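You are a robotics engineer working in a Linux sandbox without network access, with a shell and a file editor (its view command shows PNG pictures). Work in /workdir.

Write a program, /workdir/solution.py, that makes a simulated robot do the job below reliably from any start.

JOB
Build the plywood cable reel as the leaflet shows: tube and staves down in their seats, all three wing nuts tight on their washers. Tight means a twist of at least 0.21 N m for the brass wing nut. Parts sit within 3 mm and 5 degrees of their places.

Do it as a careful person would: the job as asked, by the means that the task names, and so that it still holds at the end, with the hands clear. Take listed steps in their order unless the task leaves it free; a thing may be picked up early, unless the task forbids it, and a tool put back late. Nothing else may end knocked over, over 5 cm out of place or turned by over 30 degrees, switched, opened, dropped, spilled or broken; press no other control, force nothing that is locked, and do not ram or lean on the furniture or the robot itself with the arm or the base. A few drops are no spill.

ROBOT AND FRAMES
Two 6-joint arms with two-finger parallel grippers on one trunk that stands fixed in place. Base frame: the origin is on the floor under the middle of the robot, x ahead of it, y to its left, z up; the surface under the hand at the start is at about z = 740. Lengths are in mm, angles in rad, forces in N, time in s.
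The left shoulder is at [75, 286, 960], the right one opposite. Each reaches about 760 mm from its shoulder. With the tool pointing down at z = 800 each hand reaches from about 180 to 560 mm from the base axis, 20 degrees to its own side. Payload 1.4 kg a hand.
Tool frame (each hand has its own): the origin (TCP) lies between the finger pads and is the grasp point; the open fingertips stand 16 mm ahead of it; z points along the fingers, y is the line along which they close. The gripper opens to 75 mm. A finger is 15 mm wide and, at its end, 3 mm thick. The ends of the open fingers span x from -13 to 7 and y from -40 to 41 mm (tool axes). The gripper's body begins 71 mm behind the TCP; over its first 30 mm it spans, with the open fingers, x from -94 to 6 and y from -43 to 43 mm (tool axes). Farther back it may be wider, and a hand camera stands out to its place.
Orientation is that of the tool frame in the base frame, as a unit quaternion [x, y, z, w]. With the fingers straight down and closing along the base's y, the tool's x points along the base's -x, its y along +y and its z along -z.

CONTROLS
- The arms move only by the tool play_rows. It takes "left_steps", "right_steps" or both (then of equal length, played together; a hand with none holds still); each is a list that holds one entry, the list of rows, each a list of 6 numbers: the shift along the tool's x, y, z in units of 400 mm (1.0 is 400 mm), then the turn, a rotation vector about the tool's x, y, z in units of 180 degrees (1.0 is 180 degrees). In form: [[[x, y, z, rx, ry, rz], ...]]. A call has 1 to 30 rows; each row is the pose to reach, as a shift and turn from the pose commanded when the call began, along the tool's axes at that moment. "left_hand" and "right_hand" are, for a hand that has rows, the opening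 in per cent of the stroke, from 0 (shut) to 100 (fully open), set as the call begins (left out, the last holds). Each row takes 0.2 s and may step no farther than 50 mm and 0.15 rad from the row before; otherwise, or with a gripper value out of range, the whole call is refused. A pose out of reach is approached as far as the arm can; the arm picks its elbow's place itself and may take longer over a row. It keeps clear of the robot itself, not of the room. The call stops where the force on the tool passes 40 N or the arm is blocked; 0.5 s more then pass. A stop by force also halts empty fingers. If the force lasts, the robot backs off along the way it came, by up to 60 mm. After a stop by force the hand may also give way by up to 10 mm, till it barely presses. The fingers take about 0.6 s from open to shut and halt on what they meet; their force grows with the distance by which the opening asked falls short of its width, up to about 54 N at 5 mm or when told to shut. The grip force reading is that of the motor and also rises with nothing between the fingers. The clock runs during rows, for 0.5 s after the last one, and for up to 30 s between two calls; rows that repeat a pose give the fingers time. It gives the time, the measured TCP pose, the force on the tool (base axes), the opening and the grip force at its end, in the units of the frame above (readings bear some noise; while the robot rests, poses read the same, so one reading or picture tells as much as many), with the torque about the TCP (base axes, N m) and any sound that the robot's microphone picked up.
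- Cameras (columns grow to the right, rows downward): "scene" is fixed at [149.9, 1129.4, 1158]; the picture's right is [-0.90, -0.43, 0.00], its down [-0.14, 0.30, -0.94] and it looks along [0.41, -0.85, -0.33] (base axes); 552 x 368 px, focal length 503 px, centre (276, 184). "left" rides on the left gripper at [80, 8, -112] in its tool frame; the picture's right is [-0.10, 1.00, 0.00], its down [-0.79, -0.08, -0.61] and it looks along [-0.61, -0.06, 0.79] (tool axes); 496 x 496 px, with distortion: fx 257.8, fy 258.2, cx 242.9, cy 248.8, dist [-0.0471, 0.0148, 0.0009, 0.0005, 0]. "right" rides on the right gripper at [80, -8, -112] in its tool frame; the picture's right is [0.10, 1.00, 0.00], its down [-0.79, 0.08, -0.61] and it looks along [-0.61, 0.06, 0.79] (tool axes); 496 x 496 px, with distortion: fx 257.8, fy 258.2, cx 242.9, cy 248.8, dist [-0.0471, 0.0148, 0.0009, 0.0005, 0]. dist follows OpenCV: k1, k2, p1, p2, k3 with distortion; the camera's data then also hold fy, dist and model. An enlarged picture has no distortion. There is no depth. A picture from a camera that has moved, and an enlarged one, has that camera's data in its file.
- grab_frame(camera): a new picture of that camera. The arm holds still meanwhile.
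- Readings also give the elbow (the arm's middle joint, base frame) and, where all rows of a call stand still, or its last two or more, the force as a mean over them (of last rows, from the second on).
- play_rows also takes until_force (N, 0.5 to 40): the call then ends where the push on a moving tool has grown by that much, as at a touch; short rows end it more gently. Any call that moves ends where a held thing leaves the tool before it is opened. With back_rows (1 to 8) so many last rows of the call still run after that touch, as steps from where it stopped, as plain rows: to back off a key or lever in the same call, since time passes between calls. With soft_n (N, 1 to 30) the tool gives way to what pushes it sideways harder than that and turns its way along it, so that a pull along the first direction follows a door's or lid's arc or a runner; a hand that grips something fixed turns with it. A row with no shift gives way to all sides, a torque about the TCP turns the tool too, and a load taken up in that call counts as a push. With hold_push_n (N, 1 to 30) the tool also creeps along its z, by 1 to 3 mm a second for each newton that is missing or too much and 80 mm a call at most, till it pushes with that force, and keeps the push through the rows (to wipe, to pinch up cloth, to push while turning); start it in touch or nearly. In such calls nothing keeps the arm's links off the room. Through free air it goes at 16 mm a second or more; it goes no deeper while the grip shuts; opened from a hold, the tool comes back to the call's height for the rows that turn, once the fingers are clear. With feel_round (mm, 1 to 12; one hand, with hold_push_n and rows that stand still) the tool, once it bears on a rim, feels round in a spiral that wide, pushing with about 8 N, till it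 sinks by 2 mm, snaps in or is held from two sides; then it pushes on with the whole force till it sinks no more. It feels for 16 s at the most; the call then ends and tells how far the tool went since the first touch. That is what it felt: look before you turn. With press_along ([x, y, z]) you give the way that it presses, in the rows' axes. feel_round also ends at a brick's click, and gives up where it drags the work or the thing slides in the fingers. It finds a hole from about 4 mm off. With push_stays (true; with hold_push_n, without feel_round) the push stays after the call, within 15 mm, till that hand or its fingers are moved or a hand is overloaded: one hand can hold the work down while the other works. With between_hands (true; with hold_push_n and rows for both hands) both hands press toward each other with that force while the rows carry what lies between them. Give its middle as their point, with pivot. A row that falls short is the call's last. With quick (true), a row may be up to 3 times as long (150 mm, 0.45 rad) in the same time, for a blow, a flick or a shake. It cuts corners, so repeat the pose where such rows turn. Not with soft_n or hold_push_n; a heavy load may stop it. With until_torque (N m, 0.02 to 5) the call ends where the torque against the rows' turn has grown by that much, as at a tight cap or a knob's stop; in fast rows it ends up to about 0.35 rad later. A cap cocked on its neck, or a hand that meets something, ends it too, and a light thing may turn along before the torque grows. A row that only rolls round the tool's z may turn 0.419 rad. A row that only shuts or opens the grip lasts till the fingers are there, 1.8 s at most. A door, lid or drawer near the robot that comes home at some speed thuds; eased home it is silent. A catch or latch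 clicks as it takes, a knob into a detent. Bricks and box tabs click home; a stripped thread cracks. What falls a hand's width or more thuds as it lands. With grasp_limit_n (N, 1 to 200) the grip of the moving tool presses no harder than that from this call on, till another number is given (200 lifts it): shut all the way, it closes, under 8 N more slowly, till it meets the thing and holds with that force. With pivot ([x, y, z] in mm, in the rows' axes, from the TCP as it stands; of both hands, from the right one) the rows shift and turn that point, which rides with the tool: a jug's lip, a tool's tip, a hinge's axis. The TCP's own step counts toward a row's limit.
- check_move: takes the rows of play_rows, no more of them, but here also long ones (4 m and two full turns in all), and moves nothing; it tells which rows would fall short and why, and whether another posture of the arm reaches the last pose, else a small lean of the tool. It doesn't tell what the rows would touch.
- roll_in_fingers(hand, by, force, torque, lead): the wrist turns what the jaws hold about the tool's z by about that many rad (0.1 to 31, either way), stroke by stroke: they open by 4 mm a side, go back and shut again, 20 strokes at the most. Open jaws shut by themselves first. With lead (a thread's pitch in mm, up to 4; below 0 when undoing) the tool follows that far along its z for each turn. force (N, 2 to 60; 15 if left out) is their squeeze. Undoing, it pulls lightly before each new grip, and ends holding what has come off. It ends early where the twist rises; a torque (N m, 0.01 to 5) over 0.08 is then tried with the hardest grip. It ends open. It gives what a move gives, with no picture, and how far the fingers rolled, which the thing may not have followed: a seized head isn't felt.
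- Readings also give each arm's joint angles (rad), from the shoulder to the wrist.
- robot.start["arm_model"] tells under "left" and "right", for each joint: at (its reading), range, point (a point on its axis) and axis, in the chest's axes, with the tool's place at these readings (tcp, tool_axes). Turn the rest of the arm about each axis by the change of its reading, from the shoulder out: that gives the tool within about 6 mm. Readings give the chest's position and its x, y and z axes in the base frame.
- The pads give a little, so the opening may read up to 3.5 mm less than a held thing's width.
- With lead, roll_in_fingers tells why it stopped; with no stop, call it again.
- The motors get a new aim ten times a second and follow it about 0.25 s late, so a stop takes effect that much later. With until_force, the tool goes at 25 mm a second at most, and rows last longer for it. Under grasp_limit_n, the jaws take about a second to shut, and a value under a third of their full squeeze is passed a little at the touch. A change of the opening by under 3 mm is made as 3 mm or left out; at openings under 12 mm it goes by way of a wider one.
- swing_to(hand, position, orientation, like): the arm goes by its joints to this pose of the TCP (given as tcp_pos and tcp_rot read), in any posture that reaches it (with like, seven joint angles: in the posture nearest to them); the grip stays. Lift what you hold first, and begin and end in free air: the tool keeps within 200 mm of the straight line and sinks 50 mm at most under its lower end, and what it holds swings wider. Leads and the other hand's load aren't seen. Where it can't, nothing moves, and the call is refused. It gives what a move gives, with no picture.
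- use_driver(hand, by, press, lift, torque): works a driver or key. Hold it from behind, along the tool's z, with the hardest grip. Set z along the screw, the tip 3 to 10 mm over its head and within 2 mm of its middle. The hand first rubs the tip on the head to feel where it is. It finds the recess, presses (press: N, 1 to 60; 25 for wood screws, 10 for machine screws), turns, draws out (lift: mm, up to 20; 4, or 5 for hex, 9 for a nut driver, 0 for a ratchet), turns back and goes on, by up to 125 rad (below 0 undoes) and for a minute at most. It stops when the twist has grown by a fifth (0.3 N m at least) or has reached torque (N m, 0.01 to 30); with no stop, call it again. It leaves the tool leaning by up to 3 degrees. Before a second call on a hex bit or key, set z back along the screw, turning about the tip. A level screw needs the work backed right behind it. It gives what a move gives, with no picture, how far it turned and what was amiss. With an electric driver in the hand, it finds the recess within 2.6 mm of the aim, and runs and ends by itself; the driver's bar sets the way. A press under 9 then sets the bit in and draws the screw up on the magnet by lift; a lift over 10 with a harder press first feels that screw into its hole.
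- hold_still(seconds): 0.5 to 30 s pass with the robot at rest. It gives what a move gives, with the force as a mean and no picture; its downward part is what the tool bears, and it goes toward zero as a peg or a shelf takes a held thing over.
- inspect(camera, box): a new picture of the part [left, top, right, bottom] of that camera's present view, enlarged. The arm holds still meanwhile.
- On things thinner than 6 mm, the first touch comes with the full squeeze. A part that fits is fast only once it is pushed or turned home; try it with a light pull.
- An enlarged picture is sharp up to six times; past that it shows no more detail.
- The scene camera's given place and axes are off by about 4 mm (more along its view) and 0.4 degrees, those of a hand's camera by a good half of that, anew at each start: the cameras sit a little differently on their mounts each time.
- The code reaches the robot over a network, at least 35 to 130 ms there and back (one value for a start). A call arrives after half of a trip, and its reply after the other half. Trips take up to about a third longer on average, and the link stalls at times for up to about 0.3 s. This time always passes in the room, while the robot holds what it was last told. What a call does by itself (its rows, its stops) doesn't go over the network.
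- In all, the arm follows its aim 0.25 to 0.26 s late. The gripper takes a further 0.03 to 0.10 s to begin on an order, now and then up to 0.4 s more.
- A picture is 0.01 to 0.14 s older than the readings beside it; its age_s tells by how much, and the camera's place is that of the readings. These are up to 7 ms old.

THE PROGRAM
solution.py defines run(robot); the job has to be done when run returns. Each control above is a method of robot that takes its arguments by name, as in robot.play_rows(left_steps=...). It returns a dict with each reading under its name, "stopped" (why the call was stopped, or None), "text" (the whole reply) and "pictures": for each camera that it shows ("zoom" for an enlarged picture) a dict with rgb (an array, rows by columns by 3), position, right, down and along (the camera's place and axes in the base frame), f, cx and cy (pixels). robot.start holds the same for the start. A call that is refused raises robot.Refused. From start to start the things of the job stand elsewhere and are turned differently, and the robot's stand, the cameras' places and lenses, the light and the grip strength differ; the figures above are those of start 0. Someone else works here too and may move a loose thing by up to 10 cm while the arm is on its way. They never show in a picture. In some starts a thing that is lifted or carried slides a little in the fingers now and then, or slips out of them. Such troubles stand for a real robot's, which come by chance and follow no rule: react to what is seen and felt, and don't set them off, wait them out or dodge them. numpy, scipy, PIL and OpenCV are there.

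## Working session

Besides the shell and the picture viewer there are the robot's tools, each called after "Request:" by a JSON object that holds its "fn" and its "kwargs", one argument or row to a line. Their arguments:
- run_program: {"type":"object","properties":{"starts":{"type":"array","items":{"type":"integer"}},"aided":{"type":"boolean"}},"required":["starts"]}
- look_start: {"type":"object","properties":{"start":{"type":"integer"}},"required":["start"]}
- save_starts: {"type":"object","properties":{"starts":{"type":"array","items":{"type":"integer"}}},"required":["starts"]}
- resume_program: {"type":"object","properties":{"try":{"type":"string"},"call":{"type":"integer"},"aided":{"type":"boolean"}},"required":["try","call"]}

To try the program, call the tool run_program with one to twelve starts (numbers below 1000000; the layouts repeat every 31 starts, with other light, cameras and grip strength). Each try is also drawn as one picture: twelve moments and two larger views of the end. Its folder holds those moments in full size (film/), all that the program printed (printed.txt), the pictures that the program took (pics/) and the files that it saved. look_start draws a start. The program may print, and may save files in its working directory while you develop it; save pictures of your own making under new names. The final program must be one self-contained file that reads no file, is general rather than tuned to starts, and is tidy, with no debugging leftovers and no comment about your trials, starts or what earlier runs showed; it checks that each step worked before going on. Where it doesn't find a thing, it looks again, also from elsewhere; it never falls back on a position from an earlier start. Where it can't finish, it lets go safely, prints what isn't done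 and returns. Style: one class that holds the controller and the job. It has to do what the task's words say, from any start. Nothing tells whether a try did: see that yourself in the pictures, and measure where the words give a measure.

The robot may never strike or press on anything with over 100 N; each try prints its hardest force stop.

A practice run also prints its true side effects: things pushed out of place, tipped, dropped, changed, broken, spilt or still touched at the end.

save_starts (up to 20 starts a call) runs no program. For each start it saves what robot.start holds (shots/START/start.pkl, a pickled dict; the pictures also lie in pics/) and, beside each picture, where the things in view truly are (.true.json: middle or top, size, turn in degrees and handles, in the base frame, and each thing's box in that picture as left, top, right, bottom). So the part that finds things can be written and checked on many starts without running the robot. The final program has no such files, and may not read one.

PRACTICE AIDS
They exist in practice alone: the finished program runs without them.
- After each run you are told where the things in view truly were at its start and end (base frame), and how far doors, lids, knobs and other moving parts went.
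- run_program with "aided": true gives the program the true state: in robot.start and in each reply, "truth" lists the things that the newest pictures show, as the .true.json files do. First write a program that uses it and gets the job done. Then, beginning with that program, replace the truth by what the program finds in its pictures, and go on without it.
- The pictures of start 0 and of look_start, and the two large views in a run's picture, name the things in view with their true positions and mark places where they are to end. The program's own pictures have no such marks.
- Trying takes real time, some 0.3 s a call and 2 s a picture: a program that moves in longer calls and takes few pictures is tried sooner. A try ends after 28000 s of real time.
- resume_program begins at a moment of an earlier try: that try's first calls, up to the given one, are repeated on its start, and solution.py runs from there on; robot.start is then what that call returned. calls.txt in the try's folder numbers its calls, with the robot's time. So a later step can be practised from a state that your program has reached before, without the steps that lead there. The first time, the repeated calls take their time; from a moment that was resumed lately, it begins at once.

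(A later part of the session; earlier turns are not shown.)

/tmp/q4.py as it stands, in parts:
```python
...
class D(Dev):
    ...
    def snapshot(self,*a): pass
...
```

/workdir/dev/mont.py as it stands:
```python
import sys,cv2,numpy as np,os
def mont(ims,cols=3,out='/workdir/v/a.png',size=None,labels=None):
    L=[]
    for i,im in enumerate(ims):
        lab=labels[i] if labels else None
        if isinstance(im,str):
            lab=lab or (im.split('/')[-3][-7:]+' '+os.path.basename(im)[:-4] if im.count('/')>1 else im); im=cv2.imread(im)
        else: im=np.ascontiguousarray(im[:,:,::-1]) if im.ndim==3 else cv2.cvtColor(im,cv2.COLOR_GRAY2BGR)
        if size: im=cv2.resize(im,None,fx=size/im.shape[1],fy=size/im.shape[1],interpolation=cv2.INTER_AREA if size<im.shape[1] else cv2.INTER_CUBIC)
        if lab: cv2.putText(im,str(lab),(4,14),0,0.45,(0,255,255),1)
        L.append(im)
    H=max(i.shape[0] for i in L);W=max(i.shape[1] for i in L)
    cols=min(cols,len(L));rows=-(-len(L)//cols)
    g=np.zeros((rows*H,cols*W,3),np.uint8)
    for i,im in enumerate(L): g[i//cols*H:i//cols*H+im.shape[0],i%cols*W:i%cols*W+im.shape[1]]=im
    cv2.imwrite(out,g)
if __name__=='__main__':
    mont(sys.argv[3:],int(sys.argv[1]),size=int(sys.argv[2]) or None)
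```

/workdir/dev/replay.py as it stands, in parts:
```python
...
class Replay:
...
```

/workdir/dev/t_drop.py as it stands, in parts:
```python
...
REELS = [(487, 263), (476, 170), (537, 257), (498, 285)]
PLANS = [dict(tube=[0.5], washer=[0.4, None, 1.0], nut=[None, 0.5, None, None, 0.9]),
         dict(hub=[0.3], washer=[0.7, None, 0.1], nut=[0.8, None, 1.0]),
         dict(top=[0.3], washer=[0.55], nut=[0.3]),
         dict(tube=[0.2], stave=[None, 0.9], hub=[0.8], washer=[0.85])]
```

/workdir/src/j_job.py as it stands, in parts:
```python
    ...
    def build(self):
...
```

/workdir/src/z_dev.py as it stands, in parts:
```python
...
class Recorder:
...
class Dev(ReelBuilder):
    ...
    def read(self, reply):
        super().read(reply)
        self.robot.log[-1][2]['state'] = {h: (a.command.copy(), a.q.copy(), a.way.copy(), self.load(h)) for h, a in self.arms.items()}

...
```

```bash
cd /workdir; cat src/d_estimate.py; cat src/c_vision.py
```

```text
# ---------------------------------------------------------------- the controller and the job

class Trouble(Exception):
    """A step did not work."""


# A joint truly stands at its reading plus six terms: offset, flex under weight, gain, backlash against the motor,
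# backlash against weight, and a rest that changes as the arm moves.
JOINT_ERROR_SPREAD = np.array([[30, 30, 35, 40, 40, 60], [0.1, 3, 4, 6, 6, 6], [10] * 6, [2, 1.5, 1.5, 1.5, 1.5, 1.5],
                               [0.1, 3, 2, 2, 2, 2], [1.0, 1.0, 1.2, 1.5, 1.5, 1.5]]) / 1000
MIDDLE_JOINTS = np.array([0, 0.4, 0.2, 0.7, 0, 0])
# Per joint, the lead of the command: bias, friction, friction per N m of weight, share of the load's pull.
LAG_GUESS = np.array([[0, 0.005, 0, 1], [-0.004, 0.003, 0.0021, 0.9], [-0.004, 0.008, 0.0015, 0.9],
                      [0, 0.009, 0.008, 0.9], [0, 0.008, 0, 1], [0, 0.010, 0, 1]])
LAG_SPREAD = np.array([[0.003, 0.002, 0.0003, 0.25]] * 6)
PLAY = 0.002
PULSE_GAIN = np.array([0.4, 0.55, 0.6, 0.4, 0.35, 0.4])
PULSE_NOISE = np.array([0.0012, 0.0025, 0.0025, 0.0008, 0.0008, 0.0008])
JOINT_SETS = np.array([[number >> j & 1 for j in range(6)] for number in range(1, 64)], float)
PICTURE_NOISE = np.array([0.1, 0.1, 0.1, 0.001, 0.001, 0.001])
# Heading, radius, height, lean and roll of the tool.
SURVEY_STATIONS = {
    "left": [(-0.75, 300, 1000, 0.1, 0.2), (-0.6, 420, 1020, 0.42, -0.2), (-0.25, 350, 1020, 0.25, 0.0),
             (0.0, 430, 1010, 0.45, 0.25), (0.5, 360, 1020, 0.3, -0.3), (0.1, 260, 1000, 0.05, 0.0)],
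    "right": [(0.0, 260, 1000, 0.05, 0.0), (-0.1, 430, 1010, 0.45, -0.25), (0.25, 350, 1020, 0.25, 0.0),
              (0.4, 430, 1010, 0.45, 0.2), (0.85, 420, 1020, 0.45, 0.0), (0.7, 300, 1000, 0.1, -0.2)]}
MAP_STEP = 4.0
MAP_AXES = np.arange(150, 830, MAP_STEP), np.arange(-620, 860, MAP_STEP)
OTHER = {"left": "right", "right": "left"}
JOINT_LEVERS = np.array([400, 400, 350, 240, 200, 120])
PARK_HEADINGS = np.array([0.6, 0.9, 0.3, 1.15])
PLATFORM_FRONT = 125.0
TRUNK_CORNER = np.array([86.0, 95.0])
# The front and top of the space round the platform that the robot's own guard keeps the arms out of.
GUARD_CORNER = np.array([174.0, 858.0])
REST_HEIGHT = 25.0
TRANSIT_GAP = 25.0
HOVER = 50.0
POISE = 6.0
SWEEP = 160.0
FARTHEST_ROD = 420.0
REGRASP_COST = 8.0
FULL_GRIP, NUT_GRIP = 200, 30
# A nut's thread, its height over the rod's tip when it meets the washer, and the twist (N m) for each rad beyond that.
PITCH = 1.0
NUT_HOME = -11.0
NUT_STIFFNESS = 0.5
TIGHT = 0.41
WING_CLEARANCE = 41.0
# Per kind: the height of the seat over the reel, how far above it the part first meets its guide, how closely it has to
# be aimed there (level, tilt, yaw), and the way in (outward, upward), which ends where the part is let go.
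SEATINGS = {kind: SimpleNamespace(height=height, guide=guide, aim=aim, entry=entry)
            for kind, height, guide, aim, entry in [
                ("tube", -GROOVE, GROOVE, (0.5, 0.025, 1.0), [(0, 45), (0, 22), (0, 0)]),
                ("stave", -GROOVE, GROOVE, (0.5, 0.025, 0.01), [(25, 35), (0, 22), (0, 0)]),
                ("top", 132, 27, (0.6, 0.015, 0.012), [(0, 60), (0, 43), (0, 0)]),
                ("hub", 132, 15, (0.5, 0.02, 0.012), [(0, 48), (0, 30), (0, 0)]),
                ("washer", 134, 13, (0.7, 0.1, 1.0), [(0, 45), (0, 28), (0, RIB)]),
                ("nut", 136, 11, (0.7, 0.03, 0.1), [(0, 42), (0, 25), (0, 2)])]}
PARTS = ["reel", "top", "stave 0", "stave 1", "stave 2", "hub", "tube", "washer 0", "washer 1", "washer 2", "nut 0", "nut 1",
         "nut 2"]
KINDS = {"reel": reel_shape, "top": top_shape, "stave": stave_shape, "hub": hub_shape, "tube": tube_shape,
         "washer": washer_shape, "board": board_shape, "ribs": ribs_shape, "nut": nut_shape, "rod": rod_shape,
         "flange": flange_shape}


def map_cells(places):
    return tuple(np.clip(np.rint((places[..., i] - axis[0]) / MAP_STEP).astype(int), 0, len(axis) - 1)
                 for i, axis in enumerate(MAP_AXES))


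def strain(q):
    """The cost of coming near the end of a joint, or near the straight elbow, where small moves can't be controlled."""
    return 4 * np.clip(1 - joint_slack(q) / 0.3, 0, 1) ** 2 + 40 * np.fmax(-0.62 - q[..., 2], 0) ** 2


class ReelBuilder:
    """Keeps one joint estimate of the arms' errors and the things' poses, and builds the reel with it."""

    def __init__(self, robot):
        self.robot = robot
        self.rng = np.random.default_rng(0)
        self.shapes = {kind: make() for kind, make in KINDS.items()}
        self.covariance = np.zeros((0, 0))
        self.nodes, self.things, self.arms, self.lenses, self.whites = {}, {}, {}, {}, {}
        self.kept, self.stationed = None, False
        for hand, side in SIDE.items():
            self.anchor(hand + " base", None, shift(60, 300 * side, 960), [5, 5, 4, 0.01, 0.014, 0.005])
            q, base = self.joint_reading(robot.start, hand), shift(60, 300 * side, 960)
            mount = invert(base @ arm_frames(q)[6]) @ stated_pose(robot.start["pictures"][hand])
            self.anchor(hand + " camera", hand, mount, [1.5, 1.5, 1.5, 0.003, 0.003, 0.003])
            self.arms[hand] = SimpleNamespace(
                base=base, mount=mount, pictures=1, q=q, command=q, way=np.zeros(6), extra=np.zeros((6, 2)), held=None, way_out=[], clear=75,
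                opening=robot.start[hand + "_opening"], errors=np.zeros((6, 6)), at=self.extend(36),
                lag=LAG_GUESS.copy(), lag_spread=np.array([np.diag(row ** 2) for row in LAG_SPREAD]))
            self.covariance[self.arms[hand].at, self.arms[hand].at] = np.diag(JOINT_ERROR_SPREAD.ravel() ** 2)
        self.anchor("scene camera", None, stated_pose(robot.start["pictures"]["scene"]), [3, 3, 6, 0.005, 0.005, 0.005])
        for camera, picture in robot.start["pictures"].items():
            self.lenses[camera] = make_view(camera, picture)

    # ------------------------------------------------------------ the estimate

    def extend(self, count):
        self.covariance = np.pad(self.covariance, (0, count))
        return slice(len(self.covariance) - count, len(self.covariance))

    def anchor(self, name, parent, pose, spread):
        """Starts the estimate of a pose over its parent afresh; spread is a covariance or six deviations."""
        at = self.nodes[name].at if name in self.nodes else self.extend(6)
        self.nodes[name] = SimpleNamespace(parent=parent, pose=pose, at=at)
        self.covariance[at] = self.covariance[:, at] = 0
        self.covariance[at, at] = spread if np.ndim(spread) == 2 else np.diag(np.square(spread))

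    def loosen(self, name, spread):
        at = self.nodes[name].at
        self.covariance[at, at] += spread

    def error_terms(self, hand, q):
        arm = self.arms[hand]
        torque = sum(weight_torques(q, *self.load(hand)))
        return np.stack(np.broadcast_arrays(1.0, torque, q - MIDDLE_JOINTS, arm.way, np.tanh(torque / 0.05), 1.0), -2)

    def true_joints(self, hand, q):
        return q + (self.error_terms(hand, q) * self.arms[hand].errors).sum(-2)

    def load(self, hand):
        """The mass in the hand, and its place in the tool's frame."""
        name = self.arms[hand].held
        if name is None:
            return 0.0, np.zeros(3)
        return self.things[name].shape.mass, spot(self.nodes[name].pose, self.things[name].shape.centre)

    def linearised(self, name):
        """The pose of a hand, camera or thing in the room, and how its twist follows the estimate's errors."""
        if name is None:
            return EYE, np.zeros((6, len(self.covariance)))
        if name in SIDE:
            arm = self.arms[name]
            terms = self.error_terms(name, arm.q)
            q = arm.q + (terms * arm.errors).sum(0)
            parent, own, at = name + " base", arm_frames(q)[6], arm.at
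            effect = (arm_screws(q)[:, None] * terms).reshape(6, 36)
        else:
            node = self.nodes[name]
            parent, own, at, effect = node.parent, node.pose, node.at, np.eye(6)
        pose, slope = self.linearised(parent)
        slope = adjoint(invert(own)) @ slope
        slope[:, at] += effect
        return pose @ own, slope

    def pose(self, name):
        if name is None:
            return EYE
        if name in SIDE:
            return self.nodes[name + " base"].pose @ arm_frames(self.true_joints(name, self.arms[name].q))[6]
        return self.pose(self.nodes[name].parent) @ self.nodes[name].pose

    def centre(self, name):
        return spot(self.pose(name), self.things[name].shape.centre)

    def relative(self, name, frame):
        (pose, slope), (frame_pose, frame_slope) = self.linearised(name), self.linearised(frame)
        pose = invert(frame_pose) @ pose
        return pose, slope - adjoint(invert(pose)) @ frame_slope

    def reparent(self, name, parent):
        """Lets the thing ride with another parent from now on."""
        pose, slope = self.relative(name, parent)
        node = self.nodes[name]
        node.parent, node.pose = parent, pose
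        self.covariance[node.at] = slope @ self.covariance
        self.covariance[:, node.at] = self.covariance @ slope.T

    def absorb(self, name, frame, measured, information):
        """Corrects the estimate by a measured pose of a thing in a frame."""
        noise = np.diag(PICTURE_NOISE ** 2)
        information = information @ np.linalg.inv(np.eye(6) + noise @ information)
        applied = np.zeros(len(self.covariance))
        for _ in range(3):
            pose, slope = self.relative(name, frame)
            lever = self.covariance @ slope.T
            gain = lever @ np.linalg.solve(np.eye(6) + information @ slope @ lever, information)
            step = gain @ (untwist(invert(pose) @ measured) + slope @ applied) - applied
            applied += step
            for node in self.nodes.values():
                node.pose = node.pose @ twist(step[node.at])
            for arm in self.arms.values():
                arm.errors += step[arm.at].reshape(6, 6)
        self.covariance -= gain @ lever.T
        self.covariance = (self.covariance + self.covariance.T) / 2

    def set_joints(self, hand, q):
        """Notes new joint readings; the farther a joint has turned, the less is known of its unexplained error."""
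        arm = self.arms[hand]
        moved = np.abs(q - arm.q)
        keep = np.exp(-(moved + 0.3 * moved.max()) / 0.4 - 0.03 * np.minimum(moved / 0.003, 1))
        at = np.arange(arm.at.stop - 6, arm.at.stop)
        self.covariance[at] *= keep[:, None]
        self.covariance[:, at] *= keep
        self.covariance[at, at] += (1 - keep ** 2) * JOINT_ERROR_SPREAD[5] ** 2
        arm.errors[5] *= keep
        arm.q = q

    @staticmethod
    def joint_reading(reply, hand):
        side = SIDE[hand]
        q = (np.delete(reply[hand + "_joint angles"], 2) - np.array([0, 0, PI / 2, 0, PI / 2, 0])) * [-side, 1, 1, 1, side, -side]
        tool = shift(60, 300 * side, 960) @ arm_frames(q)[6]
        slope = tool[:3, :3] @ arm_screws(q)[:3]
        return q + slope.T @ np.linalg.solve(slope @ slope.T + 350.0 ** 2 * np.eye(3) / 4, reply[hand + "_tcp_pos"] - tool[:3, 3])

# ---------------------------------------------------------------- pictures

def make_view(camera, picture):
    """An undistorted picture with its pinhole model."""
    rgb, f, centre = picture["rgb"], picture["f"], np.array([picture["cx"], picture["cy"]])
    if "dist" in picture:
        lens = np.array([[f, 0, centre[0]], [0, picture["fy"], centre[1]], [0, 0, 1]])
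        rgb = cv2.undistort(rgb, lens, np.array(picture["dist"], float), None, lens * [[1, 1, 1], [1, f / lens[1, 1], 1], [1, 1, 1]])
    return SimpleNamespace(camera=camera, rgb=rgb, f=f, centre=centre, size=np.array(rgb.shape[1::-1]),
                           smooth=cv2.GaussianBlur(rgb.astype(np.float32), (0, 0), 0.7), chamfer=None, colours=None)


def stated_pose(picture):
    T = shift(*picture["position"])
    T[:3, :3] = Rotation.from_matrix(np.array([picture["right"], picture["down"], picture["along"]]).T).as_matrix()
    return T


def project(view, points):
    return points[..., :2] / np.maximum(points[..., 2:], 5.0) * view.f + view.centre


def pixel_at(view, pixels):
    """Rows and columns of the pixels, and whether each shows the room rather than the robot or nothing."""
    inside = ((pixels > 2) & (pixels < view.size - 3)).all(-1)
    column, row = np.moveaxis(np.clip(pixels + 0.5, 0, view.size - 1).astype(np.int32), -1, 0)
    return row, column, inside & ~view.hidden[row, column]


def colour_maps(view):
    """For each pixel, how much it looks like wood, blue paint, brass, steel and the bare table."""
    if view.colours is None:
        rgb = view.smooth / view.white
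        hue, saturation, value = cv2.split(cv2.cvtColor(rgb.astype(np.float32) + 0.02, cv2.COLOR_RGB2HSV))

        def ramp(x, none, full):
            return np.clip((x - none) / (full - none), 0, 1)

        view.colours = np.array([
            ramp(hue, 8, 18) * ramp(hue, 48, 42) * ramp(saturation, 0.18, 0.3) * ramp(value, 0.3, 0.5),
            ramp(hue, 190, 203) * ramp(hue, 245, 232) * ramp(saturation, 0.22, 0.36),
            ramp(hue, 36, 43) * ramp(hue, 80, 68) * ramp(saturation, 0.14, 0.3) * ramp(value, 0.3, 0.5),
            ramp(saturation, 0.24, 0.15) * ramp(value, 1.1, 1.3) * (1 - 0.5 * ramp(value, 1.8, 2.2)),
            ramp(saturation, 0.24, 0.15) * ramp(value, 1.5, 1.3) * ramp(value, 0.45, 0.6)])
    return view.colours


def chamfer_maps(view):
    """For each of eight directions, the distance from every pixel to the nearest edge of about that direction."""
    if view.chamfer is None:
        dx, dy = (cv2.Sobel(view.smooth, cv2.CV_32F, i, 1 - i) for i in (1, 0))
        size = dx * dx + dy * dy
        strongest = size.argmax(-1)[..., None]
        dx, dy, size = (np.take_along_axis(a, strongest, -1)[..., 0] for a in (dx, dy, size))
        floor = max(14.0, 2.5 * np.sqrt(np.median(size)))
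        edge = cv2.Canny(dx.astype(np.int16), dy.astype(np.int16), floor, 2 * floor, L2gradient=True) > 0
        direction = np.arctan2(dx, -dy) * 8 / PI
        view.chamfer = np.array([
            cv2.distanceTransform((~edge | (np.abs(wrap(direction - k, 8)) > 1.0)).astype(np.uint8), cv2.DIST_L2, 3)
            for k in range(8)])
    return view.chamfer


def facing(edges, eyes):
    """Which edges would show from eyes (in the shape's frame) if nothing stood before them."""
    place, _, a, b, _ = edges.transpose(1, 0, 2)
    sees_a, sees_b = eyes @ a.T > dot(a, place), eyes @ b.T > dot(b, place)
    return np.where(dot(a, b) < 0.8, sees_a | sees_b, sees_a ^ sees_b)


def distinct(view, edges, pose):
    """Which edges are not the faint lower edge of a side that shows as a mere line."""
    place, _, a, b, widths = edges.transpose(1, 0, 2)
    sight = invert(pose)[:3, 3] - place
    strips = widths[:, :2] * np.c_[dot(sight, a), dot(sight, b)] * view.f / dot(sight, sight)[:, None]
    lower = np.minimum(a @ pose[:3, :3].T @ view.up, b @ pose[:3, :3].T @ view.up) < -0.7
    return ~lower | (strips.max(1) > np.maximum(4.0, 2.2 * view.f / norm(sight)))


def sliver(view, fit):
    """Whether the edges in sight lie along one line, which could be any line in the picture."""
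    spreads = np.linalg.eigvalsh(np.cov(project(view, carry(fit.pose, fit.edges[:, 0])).T)) if len(fit.edges) > 3 else [1, 1]
    return spreads[0] < 0.004 * spreads[1]


def unblocked(starts, eye, shape):
    """Which straight lines from starts to eye (in the shape's frame) pass the shape by."""
    ray = eye - starts + 1e-9
    crossings = (np.array([shape.low, shape.high])[:, None] - starts) / ray
    enter, leave = np.maximum(crossings.min(0).max(1), 0), np.minimum(crossings.max(0).min(1), 1)
    near = leave > enter
    free = np.ones(len(starts), bool)
    if near.any():
        share = enter[near, None] + (leave - enter)[near, None] * np.linspace(0.02, 1, 48) ** 1.5
        free[near] = shape.distance(starts[near, None] + share[..., None] * ray[near, None]).min(1) > -0.1
    return free


def match(view, shape, edges, poses, tolerance):
    """How well the shape at each of the poses (in the camera's frame) explains the picture, and how much of it shows."""
    places = carry(poses, edges[:, 0])
    pixels = project(view, places)
    run = project(view, places + 0.1 * edges[:, 1] @ np.swapaxes(poses[:, :3, :3], 1, 2)) - pixels
    direction = np.rint(np.arctan2(run[..., 1], run[..., 0]) * 8 / PI).astype(int) % 8
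    row, column, shown = pixel_at(view, pixels)
    front = facing(edges, invert(poses)[:, :3, 3])
    reach = np.maximum(1.3, tolerance * view.f / np.maximum(places[..., 2], 20))
    close = 1 / (1 + (chamfer_maps(view)[direction, row, column] / reach) ** 2)
    seen = (front & shown).sum(1)
    score = (close * (front & shown)).sum(1) / (seen + 2)
    if shape.colour is not None:
        row, column, shown = pixel_at(view, project(view, carry(poses, shape.inside)))
        score *= 0.4 + 0.6 * (colour_maps(view)[shape.colour, row, column] * shown).sum(1) / (shown.sum(1) + 0.5)
    return score, seen / (front.sum(1) + 1e-9)


def colour_share(view, shape, pose, edges):
    """How much of what lies just inside the edges has the shape's colour."""
    if shape.colour is None:
        return 1.0
    depth = np.minimum(edges[:, 4, :2] / 2, 3.0)
    inner = edges[:, 0] - edges[:, 2] * depth[:, 1:] - edges[:, 3] * depth[:, :1]
    row, column, _ = pixel_at(view, project(view, carry(pose, inner)))
    maps = colour_maps(view)[:, row, column]
    return np.mean(1 - maps[:STEEL].max(0) if shape.colour == STEEL else maps[shape.colour])


def anneal(score, shape, spread, finest, rng, count=400):
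    """Searches the twists of the shape within the covariance spread for the one that scores best."""
    root = np.linalg.cholesky(spread + 1e-12 * np.eye(6))
    sample = shape.outline[::max(1, len(shape.outline) // 40)]
    motion = np.concatenate([np.broadcast_to(np.eye(3), (len(sample), 3, 3)), np.cross(sample[:, None], np.eye(3)).transpose(0, 2, 1)], 2) @ root
    sizes, axes = np.linalg.eigh(np.einsum("nij,nik->jk", motion, motion) / len(sample))
    sizes, root = np.sqrt(np.maximum(sizes, 1e-12)), root @ axes
    tolerance = max(finest, sizes.max() / 2.5)
    trials = rng.normal(size=(2 * count, 6))
    trials[0] = 0
    while True:
        scores = score(trials @ root.T, tolerance)
        order = np.argsort(0.004 * dot(trials, trials) - scores)
        if tolerance < 0.7 * finest:
            return root @ trials[order[0]], scores[order[0]]
        best = trials[order[:count // 10]]
        trials = best[(rng.random(count) ** 2 * len(best)).astype(int)]
        trials = np.vstack([best, trials + rng.normal(size=trials.shape) * np.minimum(0.5, 0.6 * tolerance / sizes)])
        tolerance *= 0.72


def edge_offsets(view, shape, edges, pose, reach):
    """Looks for each edge along its normal. Gives the pixels off, their slope for a twist, and which were found."""
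    place, tangent, a, b, _ = edges.transpose(1, 0, 2)
    R, eye = pose[:3, :3], invert(pose)[:3, 3]
    points = carry(pose, place)
    pixels = project(view, points)
    along = unit(project(view, points + 0.01 * tangent @ R.T) - pixels)
    across = along[:, ::-1] * [1, -1]
    sees_a, sees_b = dot(eye - place, a) > 0, dot(eye - place, b) > 0
    higher = (a - b) @ R.T @ view.up
    own_a = np.where(sees_a & sees_b, higher > 0, sees_a)
    inward = -np.where(own_a[:, None], b, a)
    across *= np.sign(dot(project(view, points + 0.01 * inward @ R.T) - pixels, across) + 1e-15)[:, None]
    steps = np.arange(-np.ceil(reach) - 1, np.ceil(reach) + 1.1, 0.5)
    grid = (pixels[:, None] + steps[:, None] * across[:, None]).astype(np.float32)
    profile = sum(cv2.remap(view.smooth, *np.moveaxis(grid + np.float32(k * along[:, None]), -1, 0), cv2.INTER_LINEAR,
                            borderMode=cv2.BORDER_REPLICATE) for k in (-1, 0, 1)) / 3
    rise = profile[:, 2:] - profile[:, :-2]
    steps, strength = steps[1:-1], norm(rise)
    weight = np.sqrt(strength) * np.exp(-0.5 * (steps / (0.6 * reach)) ** 2)
    if shape.colour is not None:
        signed = (sees_a ^ sees_b) | (np.abs(higher) > 0.5)
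        weight *= np.where(signed[:, None] & (rise @ TINTS[shape.colour] < 0), 0.4, 1.0)
    peak = (strength[:, 1:-1] >= strength[:, :-2]) & (strength[:, 1:-1] > strength[:, 2:]) & (strength[:, 1:-1] > 5)
    index, each = (weight[:, 1:-1] * peak).argmax(1) + 1, np.arange(len(edges))
    before, top, after = (strength[each, index + k] for k in (-1, 0, 1))
    offsets = steps[index] + 0.25 * (before - after) / np.minimum(before - 2 * top + after, -1e-6)
    pull = np.c_[across, -dot(across, points[:, :2]) / points[:, 2]] * (view.f / points[:, 2:]) @ R
    return offsets, np.c_[pull, np.cross(place, pull)], peak.any(1)


def fit_edges(view, shape, edges, pose, spread, start, reach):
    """The twist from pose that lays the edges on those of the picture, its information, and the share that fits."""
    prior, estimate = np.linalg.inv(spread), start
    grain = np.hypot(0.5, 0.12 * view.f / norm(spot(pose, shape.centre)))
    for reach in np.geomspace(max(reach, 3 * grain), 3 * grain, 4):
        offsets, slope, found = edge_offsets(view, shape, edges, pose @ twist(estimate), reach)
        known, step = untwist(invert(pose @ twist(estimate)) @ pose), np.zeros(6)
        for scale in (reach / 2, reach / 3, reach / 4):
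            miss = offsets - slope @ step
            weight = found / (1 + (miss / scale) ** 2) ** 2 / grain ** 2 / max(1.0, np.sqrt(len(edges) / 12))
            information = slope.T @ (slope * weight[:, None])
            step = np.linalg.solve(information + prior, slope.T @ (weight * offsets) + prior @ known)
        estimate = untwist(twist(estimate) @ twist(step))
    return estimate, information, found & (np.abs(offsets - slope @ step) < 1.6 * grain)
```

```bash
cd /workdir; for s in 3 8 24 11; do echo "== $s"; grep -v -E "twist|stroke|lowered|pressed|touched|started" runs/035_start$s/steps.txt | cut -c1-130 | awk '{printf "%s | ", $0} END {print ""}' | cut -c1-4200; done; cat dev/replay.py dev/mock.py
```

```text
== 3
[21 16s] survey  | [32 49s] stationed [439. 257. 747.] | [32 49s] plan nut 2 l26/17 | [39 64s] plan nut 2 l226/13 | [49 87s] find nut 2 0.87 [ 298. -137.  755.] 112 | [49 87s] END nut 2  | [49 87s] plan tube l15/4 | [57 101s] plan tube l240/3 | [58 104s] DROP tube [509. 345. 899.] | !! test drop | [60 106s] RECOVER | [64 111s] find tube 0.8 [514. 341. 812.] 0 | [64 111s] plan tube l172/1 | !! the tube is not where it was | [66 117s] RECOVER | [70 123s] find tube 0.95 [508. 337. 815.] 0 | [70 123s] plan tube l43/1 | [78 137s] plan tube l240/1 | [93 153s] tube seated True [-0.14 -0.58 -0.79  0.01  0.    0.02] -0.79 | [93 153s] END tube done | [93 153s] plan stave 0 r3/14 l13/5 | [104 169s] plan stave 0 r154/13 l12/2 | [110 183s] plan stave 0 l12/2 | [119 201s] plan stave 0 l154/3 | [135 217s] stave 0 seated True [-0.67  0.2  -0.84 -0.09  0.   -0.08] -0.74 | [135 217s] END stave 0 done | [135 217s] plan stave 1 l12/2 | [142 227s] plan stave 1 l154/2 | [159 243s] stave 1 seated True [-0.48 -0.37 -0.31 -0.09  0.26 -0.05] -0.37 | [159 243s] END stave 1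 done | [159 243s] plan stave 2 r77/13 l132/2 | !!    STOP 166 stopped in row 7 (right hand): the held thing left the tool; the commanded pose is now the measured one | !! the move was cut short: stopped in row 7 (right hand): the held thing left the tool; the commanded pose is now the measured one | [167 259s] RECOVER | [171 263s] find stave 2 0.99 [ 603. -145.  804.] 0 | [171 263s] plan stave 2 r93/14 l132/3 | [178 272s] plan stave 2 r154/13 l132/2 | [185 284s] plan stave 2 l132/2 | [197 304s] plan stave 2 l154/2 | [216 324s] stave 2 seated True [-0.48 -0.25 -0.92 -0.09  0.09 -0.13] -0.89 | [216 324s] END stave 2 done | [216 324s] plan top l1/2 | [229 344s] plan top l120/2 | [241 356s] top seated True [-0.59 -0.45 -0.03  0.03  0.11 -0.15] 0.23 | [241 356s] END top done | [241 356s] plan hub l134/4 | [254 375s] plan hub l216/2 | [277 396s] hub seated True [-0.84  0.27 -0.46  0.03  0.14  0.07] -0.31 | [277 396s] END hub done | [277 396s] plan washer 2 l4/16 | [287 412s] washer 2 regrasp [ 2.37  3.12 17.88] | !! the jaws missed the washer 2 | [297 427s] RECOVER | [299 430s] plan washer 2 l3/17 | !! the washer 2 is not where it was | [301 434s] RECOVER | [306 443s] find washer 2 1.0 [367.  -9. 755.] 1 | [306 443s] plan washer 2 l217/35 | [316 463s] plan washer 2 l240/23 | [317 466s] DROP washer 2 [415. 133. 924.] | !! test drop | [319 468s] RECOVER | [323 472s] find washer 2 0.93 [564. 101. 742.] 2 | [323 472s] plan washer 2 l154/32 | !! the washer 2 is not where it was | [325 477s] RECOVER | [329 483s] find washer 2 0.99 [415. 133. 885.] 2 | [329 483s] plan washer 2 l204/28 | [337 498s] plan washer 2 l240/21 | [353 518s] washer 2 seated True [ 0.25 -0.47 -0.4   0.03 -0.1  -0.  ] -0.38 | [353 518s] END washer 2 done | [353 518s] plan washer 0 l4/17 | [366 537s] plan washer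 0 l240/8 | [367 541s] DROP washer 0 [482. 249. 929.] | !! test drop | [369 543s] RECOVER | [373 548s] find washer 0 0.41 [557. 331. 885.] 4 | [376 555s] find washer 0 0.5 [635. 107. 888.] 2 | [396 574s] find washer 0 0.95 [742.  60. 740.] 42 | !! no way to move the washer 0 | [396 574s] RECOVER | [401 586s] find washer 0 0.83 [702. -97. 891.] 3 | [401 586s] plan washer 0 r151/62 | !! the washer 0 is not where it was | [404 598s] RECOVER | [404 598s] END washer 0  | !! the washer 0 could not be brought to its place | [404 598s] plan washer 1 l4/17 | !! the jaws missed the washer 1 | [417 620s] RECOVER | [419 624s] plan washer 1 l3/17 | !! the washer 1 is not where it was | [421 627s] RECOVER | [425 632s] find washer 1 1.0 [374.  35. 756.] 0 | [425 632s] plan washer 1 l164/35 | [436 650s] plan washer 1 l240/21 | [445 663s] find flange 0.96 [438. 260. 878.] 0 | !! the reel was not where it had been | [445 663s] RECOVER | [445 663s] plan washer 1 l240/29 | [461 681s] washer 1 seated True [-0.79 -0.02  0.11 -0.06 -0.07  0.  ] 0.12 | [461 681s] END washer 1 done | [466 690s] find washer 0 0.78 [828.  44. 744.] 62 | !! no way to move the washer 0 | [466 690s] RECOVER | [471 699s] find washer 0 0.97 [743.  57. 739.] 36 | !! no way to move the washer 0 | [471 699s] RECOVER | [471 699s] END washer 0  | !! the washer 0 could 
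== 8
[21 16s] survey  | [31 52s] stationed [429. 184. 747.] | [31 52s] plan tube r7/12 l102/0 | [39 69s] plan tube r240/13 l32/0 | [45 82s] plan tube l32/0 | [53 97s] plan tube l240/0 | [69 116s] tube seated True [-0.04 -0.24 -1.32 -0.14  0.11 -0.01] -1.27 | [69 116s] END tube done | [69 116s] plan stave 0 l29/5 | [76 126s] plan stave 0 l154/5 | [93 141s] stave 0 seated True [ 0.    0.18 -1.01  0.15 -0.01 -0.16] -0.84 | [93 141s] END stave 0 done | [93 141s] plan stave 1 l134/13 | [100 152s] plan stave 1 l154/13 | [117 168s] stave 1 seated True [-0.19  0.21 -0.81 -0.16 -0.02 -0.01] -0.62 | [117 168s] END stave 1 done | [117 168s] plan stave 2 r5/22 r117/13 | [127 184s] plan stave 2 r154/22 r117/13 | [133 195s] plan stave 2 r117/13 | [141 205s] plan stave 2 r154/13 | [164 229s] stave 2 seated True [-0.43 -0.43  0.07 -0.87 -0.19  0.18] 1.14 | [164 229s] END stave 2 done | [164 229s] plan top l106/1 | [174 250s] plan top l120/2 | [191 268s] top seated True [ 0.37 -1.31  0.63  0.3  -0.07  0.09] 1.36 | [191 268s] END top done | [191 268s] plan hub l135/5 | [201 285s] plan hub l216/2 | [202 288s] DROP hub [ 408. -196.  906.] | !!    TEXT 203 heard: thud | !! test drop | [204 290s] RECOVER | [209 299s] find hub 0.9 [ 406. -194.  744.] 1 | [209 299s] plan hub l141/4 | !! the hub is not where it was | [212 307s] RECOVER | [217 317s] find hub 0.86 [ 406. -193.  744.] 1 | [217 317s] plan hub l133/4 | !! the hub is not where it was | [220 325s] RECOVER | [220 325s] END hub  | !! the hub could not be brought to its place | [225 335s] find hub 0.89 [ 406. -194.  744.] 1 | [225 335s] plan hub l149/4 | !! the hub is not where it was | [228 344s] RECOVER | [233 353s] find hub 0.89 [ 405. -194.  745.] 1 | [233 353s] plan hub l118/4 | !! the hub is not where it was | [236 362s] RECOVER | [236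 362s] END hub  | !! the hub could not be brought to its place | [236 362s] RECOVER | [237 368s] RECOVER | !! not done: hub, washer 0, washer 1, washer 2, nut 0, nut 1, nut 2 | 
== 24
[21 18s] survey  | [32 56s] stationed [436. 270. 747.] | [32 56s] plan tube l6/12 | [43 73s] plan tube l240/12 l52/0 | [49 86s] plan tube l2/0 | [56 96s] plan tube l240/0 | [80 125s] tube seated True [-0.14 -0.51 -1.28  0.02  0.18  0.  ] -1.23 | [80 125s] END tube done | [80 125s] plan stave 2 l132/2 | [88 137s] plan stave 2 l154/2 | [109 160s] stave 2 seated True [-0.56  0.36 -0.37  0.33  0.34 -0.08] -0.26 | [109 160s] END stave 2 done | [109 160s] plan stave 0 l132/3 | [117 172s] plan stave 0 l154/2 | [135 190s] stave 0 seated True [-0.48 -0.25 -1.   -0.11 -0.05  0.  ] -0.85 | [135 190s] END stave 0 done | [135 190s] plan stave 1 r77/13 l12/2 | [145 208s] plan stave 1 r154/13 l12/2 | [151 219s] plan stave 1 l12/2 | [160 234s] plan stave 1 l154/2 | [200 270s] stave 1 seated True [ 0.17  0.2  -1.07  0.09  0.01 -0.31] -0.98 | [200 270s] END stave 1 done | [200 270s] plan top l1/2 | [208 287s] plan top l120/2 | [209 289s] DROP top [493. 478. 913.] | !!    TEXT 210 heard: thud | !! test drop | [211 292s] RECOVER | [215 296s] find top 0.98 [494. 476. 768.] 4 | [215 296s] plan top l81/2 | [223 314s] plan top l120/2 | [243 334s] top seated True [-0.27  0.34 -0.48 -0.06 -0.11 -0.03] -0.18 | [243 334s] END top done | [243 334s] plan hub l135/4 | [252 348s] plan hub l216/2 | [270 366s] hub seated True [ 0.62 -0.39 -0.77 -0.14  0.08 -0.05] -0.6 | [270 366s] END hub done | [270 366s] plan washer 2 l4/15 | [280 382s] plan washer 2 l240/6 | [281 385s] DROP washer 2 [428. 107. 936.] | !! test drop | [283 387s] RECOVER | [287 392s] find washer 2 1.0 [417. 108. 757.] 1 | [287 392s] plan washer 2 l163/39 |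 [296 409s] plan washer 2 l240/28 | [320 433s] washer 2 seated True [ 0.33 -0.31 -0.47  0.08 -0.01 -0.01] -0.46 | [320 433s] END washer 2 done | [320 433s] plan washer 1 l3/15 | [331 450s] plan washer 1 l240/6 | [347 466s] washer 1 seated True [-0.2   0.1  -0.33 -0.05 -0.03 -0.  ] -0.31 | [347 466s] END washer 1 done | [347 466s] plan washer 0 l3/15 | [358 482s] plan washer 0 l240/6 | [373 498s] washer 0 seated True [-0.01 -0.26 -0.21  0.01 -0.06 -0.  ] -0.2 | [373 498s] END washer 0 done | [373 498s] plan nut 0 r2/25 l1/4 | [385 523s] plan nut 0 r226/18 l1/4 | [386 528s] DROP nut 0 [334.  20. 879.] | !!    TEXT 387 heard: thud | !! test drop | [388 530s] RECOVER | [393 542s] find nut 0 0.71 [405.  94. 894.] 117 | [393 542s] plan nut 0 r34/47 r2/20 l1/4 | !! the jaws missed the nut 0 | [402 569s] RECOVER | [404 572s] plan nut 0 r32/48 r2/20 l1/4 | !! the nut 0 is not where it was | [406 576s] RECOVER | [411 588s] find nut 0 0.57 [328.  28. 760.] 160 | [414 599s] find nut 0 0.52 [338.  29. 753.] 162 | [434 625s] find nut 0 0.6 [ 423. -618.  890.] 1 | [434 625s] plan nut 0 r1/19 l0/4 | !! the nut 0 is not where it was | [437 642s] RECOVER | [441 647s] find nut 0 0.41 [ 525. -627.  752.] 115 | [444 662s] find nut 0 0.19 [ 528. -623.  753.] 112 | [464 689s] find nut 0 0.49 [338.  27. 752.] 159 | !! the nut 0 is nowhere to be seen | [464 689s] RECOVER | [464 689s] END nut 0  | !! the nut 0 could not be brought to its place | !! no way to move the nut 2 | [464 689s] RECOVER | [469 708s] find nut 2 0.87 [340.  19. 745.] 90 | !! no way to move the nut 2 | [469 708s] RECOVER | [473 720s] find nut 2 0.72 [339.  21. 747.] 96 | !! no way to move the nut 2 | [473 720s] RECOVER | [473 720s] END nut 2  | !! the nut 2 could not be brought to its place | [473 720s] plan nut 1 r26/42 r2/20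 l1/4 | [481 747s] plan nut 1 r226/39 r2/20 l1/4 | [490 766s] find nut 1 0.83 [ 452. -153.  747.] 110 | [490 766s] plan nut 1 r2/20 l1/4 | [498 782s] plan nut 1 r226/17 l1/4 | [504 796s] plan nut 1 l1/4 | [513 816s] plan nut 1 l226/1 | [527 837s] END nut 1 done | [532 847s] find nut 0 0.34 [ 528. -625.  753.] 116 | [535 862s] find nut 0 0.25 [ 524. -620.  760.] 111 | [555 890s] find nut 0 0.86 [337.  20. 748.] 96 | !! no way to move the nut 0 | [555 890s] RECOVER | [560 910s] find nut 0 0.8 [339.  18. 745.] 91 | !! no way to move the nut 0 | [560 910s] RECOVER | [560 910s] END nut 0  | !! the nut 0 could not be brought to its place | [560 910s] RECOVER | [561 920s] RECOVER | !! not done: nut 0, nut 2 | 
== 11
[21 16s] survey  | [32 53s] stationed [442. 291. 747.] | [32 53s] plan tube l6/12 | [41 67s] plan tube l240/12 l2/0 | [42 70s] DROP tube [642. 256. 902.] | !! test drop | [44 72s] RECOVER | [48 76s] find tube 0.85 [597. 105. 756.] 90 | !! no way to move the tube | [48 76s] RECOVER | [52 83s] find tube 0.87 [597. 106. 756.] 90 | !! no way to move the tube | [52 83s] RECOVER | [52 83s] END tube  | !! the tube could not be brought to its place | [56 90s] find tube 0.88 [598. 107. 755.] 90 | !! no way to move the tube | [56 90s] RECOVER | [60 96s] find tube 0.9 [598. 106. 757.] 90 | !! no way to move the tube | [60 96s] RECOVER | [60 96s] END tube  | !! the tube could not be brought to its place | [60 96s] RECOVER | [61 102s] RECOVER | !! not done: top, stave 0, stave 1, stave 2, hub, tube, washer 0, washer 1, washer 2, nut 0, nut 1, nut 2 | 
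import time,sys,glob,json,pickle,os
sys.path.insert(0,'/workdir/dev')
for f in sorted(glob.glob('/workdir/src/*.py')): 
    pass
_src=''.join(open(f).read() for f in sorted(glob.glob('/workdir/src/[a-z]_*.py')))
open('/tmp/all_%d.py'%os.getpid(),'w').write(_src)
exec(compile(_src,'/tmp/all_%d.py'%os.getpid(),'exec'))
from mont import mont
class Replay:
    class Refused(Exception): pass
    def __init__(self,run):
        d=pickle.load(open(run+'/log.pkl','rb')); self.start=d['start']; self.log=d['log']; self.i=0
        self.pics=[f for f in sorted(glob.glob(run+'/pics/*.png')) if not os.path.basename(f).startswith('000')]; self.k=0
    def __getattr__(self,name):
        def call(**k):
            n,a,r=self.log[self.i]; self.i+=1
            assert n==name,(n,name,self.i)
            r=dict(r); r['pictures']={c:dict(p) for c,p in r.get('pictures',{}).items()}
            for p in r['pictures'].values():
                p['rgb']=cv2.imread(self.pics[self.k])[:,:,::-1].copy(); self.k+=1
            return r
        return call
NAMES={'bottom flange with tie rods':'reel','arbor tube':'tube','drum stave':'stave','top flange':'top','hub plate':'hub','wide washer':'washer','brass wing nut':'nut','hardware board':'board'}
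def truth(start):
    out={}
    for f in glob.glob(f'/workdir/shots/{start%31}/pics/*.true.json'):
        for t in json.load(open(f))['things']: out[(t['name'],tuple(t['centre']))]=t
    return list(out.values())
def run_truth(b):
    out={}
    for r in [b.robot.start]+[e[2] for e in b.robot.log]:
        for t in r.get('truth',[]): out[(t['name'],tuple(t['centre']))]=t
    return list(out.values())
def bbox_centre(b,name):
    sh=b.things[name].shape; return spot(b.pose(name),(sh.low+sh.high)/2+[0,0,11*(name=='reel')])
def compare(b,tr):
    out=[]; off=bbox_centre(b,'reel')-[x for x in tr if NAMES.get(x['name'])=='reel'][0]['centre']
    for name,t in b.things.items():
        c=bbox_centre(b,name)-off*(name!='reel'); cand=[x for x in tr if NAMES.get(x['name'])==t.kind]
        if not cand: out.append(f'{name}: ? {c.round()}'); continue
        x=min(cand,key=lambda x:norm(x['centre']-c)); P=b.pose(name)
        yaw=np.degrees(np.arctan2(P[1,0],P[0,0])); tilt=np.degrees(np.arccos(np.clip(P[2,2],-1,1)))
        e=c-x['centre']; dy={'reel':wrap(yaw-x['yaw']+90,120),'stave':wrap(yaw-x['yaw'],360),'nut':wrap(yaw-x['yaw']-90,360),'top':wrap(yaw-x['yaw']+90,120),'hub':wrap(yaw-x['yaw']+90,120)}.get(t.kind,0)
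        if norm(e)>3.5 or abs(dy)>4 or abs(tilt-x['tilt'])>3: out.append(f"{name}:{e.round().astype(int).tolist()} dy{dy:.0f} t{tilt:.0f}/{x['tilt']}")
    return out
def overlay(b,v,k=1):
    im=cv2.resize(v.rgb,None,fx=k,fy=k,interpolation=cv2.INTER_CUBIC)
    for name,t in b.things.items():
        Z=invert(v.pose)@b.pose(name); e=b.visible_edges(v,name,t.shape,Z)
        for u in project(v,carry(Z,e[:,0])): cv2.circle(im,tuple(int(x*4) for x in ((u+.5)*k-.5)),3,(0,255,0),-1,cv2.LINE_AA,2)
    return im
# kinematic mock robot with stale pictures: smoke test of the trouble paths.  mock.py run snap what
exec(open('/workdir/dev/replay.py').read())
os.makedirs('/tmp/mock',exist_ok=True); os.chdir('/tmp/mock'); print=_print
class Mock:
    class Refused(Exception): pass
    def __init__(self,run,b=None):
        self.start=pickle.load(open(run+'/log.pkl','rb'))['start']; self.t=0; self.grip=None
    def attach(self,b):
        self.b=b; self.q={h:a.command.copy() for h,a in b.arms.items()}; self.o={h:a.opening for h,a in b.arms.items()}
    def tool(self,h): return self.b.arms[h].base@arm_frames(self.q[h])[6]
    def reply(self):
        r=dict(stopped=None,text='',t=self.t,pictures={})
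        for h,side in SIDE.items():
            q=self.q[h]*[-side,1,1,1,side,-side]+np.array([0,0,PI/2,0,PI/2,0])
            r.update({h+'_joint angles':np.insert(q,2,0).tolist(),h+'_tcp_pos':self.tool(h)[:3,3].tolist(),h+'_opening':self.o[h],h+'_ft_torque':[0,0,0.1]})
        return r
    def play_rows(self,**k):
        for h in SIDE:
            if h+'_steps' in k:
                rows=np.array(k[h+'_steps'][0]); assert 1<=len(rows)<=30 and np.isfinite(rows).all(); self.t+=0.5+0.2*len(rows)
                self.q[h]=arm_joints(arm_frames(self.q[h])[6]@twist(rows[-1]*[400,400,400,PI,PI,PI]))
                if h+'_hand' in k:
                    self.o[h]=k[h+'_hand']*.75
                    if self.grip and self.o[h]==0: self.o[h]=self.grip()
        return self.reply()
    def swing_to(self,hand,position,orientation):
        T=shift(*position); T[:3,:3]=Rotation.from_quat(orientation).as_matrix(); self.q[hand]=arm_joints(invert(self.b.arms[hand].base)@T); return self.reply()
    def pic(self,camera):
        p=dict(self.start['pictures'][camera])
        if camera in SIDE:
            T=self.tool(camera)@self.b.arms[camera].mount; p.update(position=T[:3,3],right=T[:3,0],down=T[:3,1],along=T[:3,2])
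        return p
    def grab_frame(self,camera): return dict(self.reply(),pictures={camera:self.pic(camera)})
    def inspect(self,camera,box):
        assert box[2]>box[0] and box[3]>box[1] and min(box)>=0; return dict(self.reply(),pictures={'zoom':self.pic(camera)})
def load(run,snap):
    m=Mock('/workdir/runs/'+run); b=Dev.restore(Recorder(m),'/workdir/runs/%s/snap_%04d.pkl'%(run,snap)); m.attach(b); b.say=lambda *a:_print('   ',*a); b.snapshot=b.dump=lambda *a:0
    return m,b
```

```bash
cd /workdir; cat dev/lg.py; python3 dev/lg.py 035_start3 277 286 left | cut -c1-230; python3 dev/lg.py 035_start3 404 410 left | cut -c1-230
```

```text
# lg.py run first last [hand] : one line per call
import pickle,sys,numpy as np
np.set_printoptions(precision=1,suppress=True,linewidth=200)
d=pickle.load(open('/workdir/runs/%s/log.pkl'%sys.argv[1],'rb')); a,b=int(sys.argv[2]),int(sys.argv[3]); h=sys.argv[4] if len(sys.argv)>4 else 'left'
n0=d.get('n0',0)
for i,(n,k,r) in enumerate(d['log'],n0+1):
    if a<=i<=b:
        if 'left_tcp_pos' in r:
            print(i,n[:4],len(k.get(h+'_steps',[[]])[0]),k.get(h+'_hand','') and round(k[h+'_hand']*.75),np.array(r[h+'_tcp_pos']),'F',np.array(r[h+'_ft_force']),'o',r[h+'_opening'],r[h+'_grip_force'],r['stopped'] or '')
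        else:
            print(i,n[:4],' '.join('%s q%.2f s%.0f n%d'%(f['name'],f['quality'],f['surprise'],len(f['good'])) for f in d['fits'] if f['n']==i))
277 insp top q0.95 s0 n65 rod 0 q0.81 s0 n62 rod 1 q0.75 s0 n65 rod 2 q0.90 s1 n62 hub q0.90 s1 n167
278 play 12 36 [348.5 -36.2 821.9] F [-2.2  3.5  2.3] o 36.2 0.1 
279 insp washer 2 q1.00 s1 n58
280 play 10  [361.6 -39.1 777. ] F [-3.6  3.7  2.6] o 36.2 0.1 
281 play 4  [364.4 -36.5 775.8] F [-2.1  2.6  1.5] o 36.2 0.0 
282 play 3  [364.6 -35.7 776.9] F [-3.9  5.5  1.5] o 36.2 0.1 
283 play 3  [364.9 -36.2 776.6] F [-0.2 -0.9  2.9] o 36.2 0.0 
284 play 3  [365.7 -35.9 776.5] F [-1.1 -0.1  2.3] o 36.2 0.1 
285 play 3  [365.9 -34.9 776.3] F [-3.5  3.7  1.3] o 36.2 0.0 
286 play 5  [364.5 -34.4 771.9] F [-4.5  7.6  6.3] o 36.4 0.6 
404 insp washer 0 q0.00 s0 n58
405 play 0  [ 266.   442.5 1000. ] F [4.3 1.  3.1] o 75.0 0.2 
406 play 17 36 [357.1  53.7 816.7] F [0.7 0.6 2.7] o 36.0 0.0 
407 insp washer 1 q1.00 s6 n58
408 play 9  [373.4  49.8 774. ] F [-3.8  2.3  2.1] o 36.0 0.0 
409 play 3  [374.4  52.8 773. ] F [ 1.3 -3.2 -1.3] o 36.0 0.0 
410 play 3  [372.8  54.3 772.3] F [ 0.6 -1.8 -1.5] o 36.0 0.1 
```

```bash
cd /workdir; cp -r src bak/035; mkdir -p /tmp/cases; cat > dev/cases.py <<'EOF'
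# cases.py run : replays a drop run with the frozen code and pickles state + views at every search
import sys
src=open('/workdir/dev/replay.py').read().replace('/workdir/src/','/workdir/bak/035/')
exec(src); exec(open('/workdir/dev/t_drop.py').read())
run=sys.argv[1]; os.makedirs('/tmp/rp_'+run,exist_ok=True); os.chdir('/tmp/rp_'+run)
rp=Replay('/workdir/runs/'+run)
class C(Dropper):
    def dump(self): pass
    def find(self,views,name,stances,near=None,reach=np.inf,least=0.55):
        if self.robot.n>25:
            self.snapshot()
            vs=[SimpleNamespace(**{**vars(v),'chamfer':None,'colours':None,'smooth':None}) for v in views]
            pickle.dump(dict(views=vs,name=name,near=near,reach=reach,least=least),open('case_%04d.pkl'%self.robot.n,'wb'))
        return super().find(views,name,stances,near,reach,least)
b=C(Recorder(rp)); b.carrying=False; b.quick=True
reel=[t for t in rp.start['truth'] if 'bottom' in t['name']][0]['centre']
b.todo=PLANS[int(np.argmin([np.hypot(reel[0]-x,reel[1]-y) for x,y in REELS]))]
b.build()
EOF
(OMP_NUM_THREADS=1 OPENBLAS_NUM_THREADS=1 nohup sh -c 'python3 dev/cases.py 035_start3; python3 dev/cases.py 035_start11' > /tmp/c1.txt 2>&1 &) ; (OMP_NUM_THREADS=1 OPENBLAS_NUM_THREADS=1 nohup sh -c 'python3 dev/cases.py 035_start8; python3 dev/cases.py 035_start24' > /tmp/c2.txt 2>&1 &)
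python3 dev/lg.py 035_start3 160 168 right | cut -c1-200; grep -l "left the tool" runs/*/steps.txt; grep -B2 -A3 "left the tool" runs/03[0-4]*/steps.txt | cut -c1-150 | head -20
```

```text
160 play 0  [ 301.  -374.3 1004.6] F [-0.7 -0.3 -1.3] o 29.0 0.0 
161 play 13 30 [ 592.  -169.9  902.2] F [-7.9 -1.7 -0.5] o 29.0 0.0 
162 insp stave 2 q0.92 s2 n119
163 play 9  [ 605.8 -157.3  855.1] F [-7.6 -2.6  0.7] o 29.0 0.1 
164 insp stave 2 q0.83 s1 n103
165 play 1 0.0 [ 606.4 -157.7  855.2] F [-8.6 -2.7  0.9] o 10.0 51.7 
166 play 9  [ 597.5 -162.5  898.4] F [-0.4  0.3  0.1] o 0.0 39.4 stopped in row 7 (right hand): the held thing left the tool; the commanded pose is now the measured one
167 swin 0  [ 597.7 -162.3  898.6] F [-1.8  0.  -2. ] o 0.0 39.7 
168 play 8 75 [ 451.3 -103.2  991.7] F [ 2.   0.5 -0.7] o 75.0 0.2 
runs/031_start11/steps.txt
runs/032_start43/steps.txt
runs/032_start47/steps.txt
runs/032_start52/steps.txt
runs/032_start56/steps.txt
runs/034_start26/steps.txt
runs/035_start3/steps.txt
runs/031_start11/steps.txt-[388 525s] nut 1 stroke -5.78 -1.02 3.12 []
runs/031_start11/steps.txt-[393 534s] nut 1 stroke -6.23 2.17 3.13 []
runs/031_start11/steps.txt:!!    STOP 399 stopped in row 6 (left hand): the held thing left the tool; the commanded pose is now the measured one
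runs/031_start11/steps.txt:!! the move was cut short: stopped in row 6 (left hand): the held thing left the tool; the commanded pose is now the measur
runs/031_start11/steps.txt-[400 544s] RECOVER
runs/031_start11/steps.txt-[412 568s] nut 1 stroke -6.86 0.58 1.57 []
runs/031_start11/steps.txt-[417 576s] nut 1 stroke -7.16 -0.99 3.14 []
--
runs/032_start43/steps.txt-[543 847s] nut 2 stroke -6.11 1.78 3.14 []
runs/032_start43/steps.txt-[549 857s] nut 2 stroke -6.57 -1.03 3.49 []
runs/032_start43/steps.txt:!!    STOP 554 stopped in row 9 (left hand): the held thing left the tool; the commanded pose is now the measured one
runs/032_start43/steps.txt:!! the move was cut short: stopped in row 9 (left hand): the held thing left the tool; the commanded pose is now the measur
runs/032_start43/steps.txt-[555 867s] RECOVER
runs/032_start43/steps.txt:!!    STOP 569 stopped in row 7 (left hand): the held thing left the tool; the commanded pose is now the measured one
runs/032_start43/steps.txt:!! the move was cut short: stopped in row 7 (left hand): the held thing left the tool; the commanded pose is now the measur
runs/032_start43/steps.txt-[570 902s] RECOVER
runs/032_start43/steps.txt-[582 931s] nut 2 stroke -7.95 2.78 3.57 []
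runs/032_start43/steps.txt-[587 940s] nut 2 stroke -8.6 -1.05 3.57 []
runs/032_start43/steps.txt:!!    STOP 591 stopped in row 1 (left hand): the held thing left the tool; the commanded pose is now the measured one
runs/032_start43/steps.txt:!! the move was cut short: stopped in row 1 (left hand): the held thing left the tool; the commanded pose is now the measur
```

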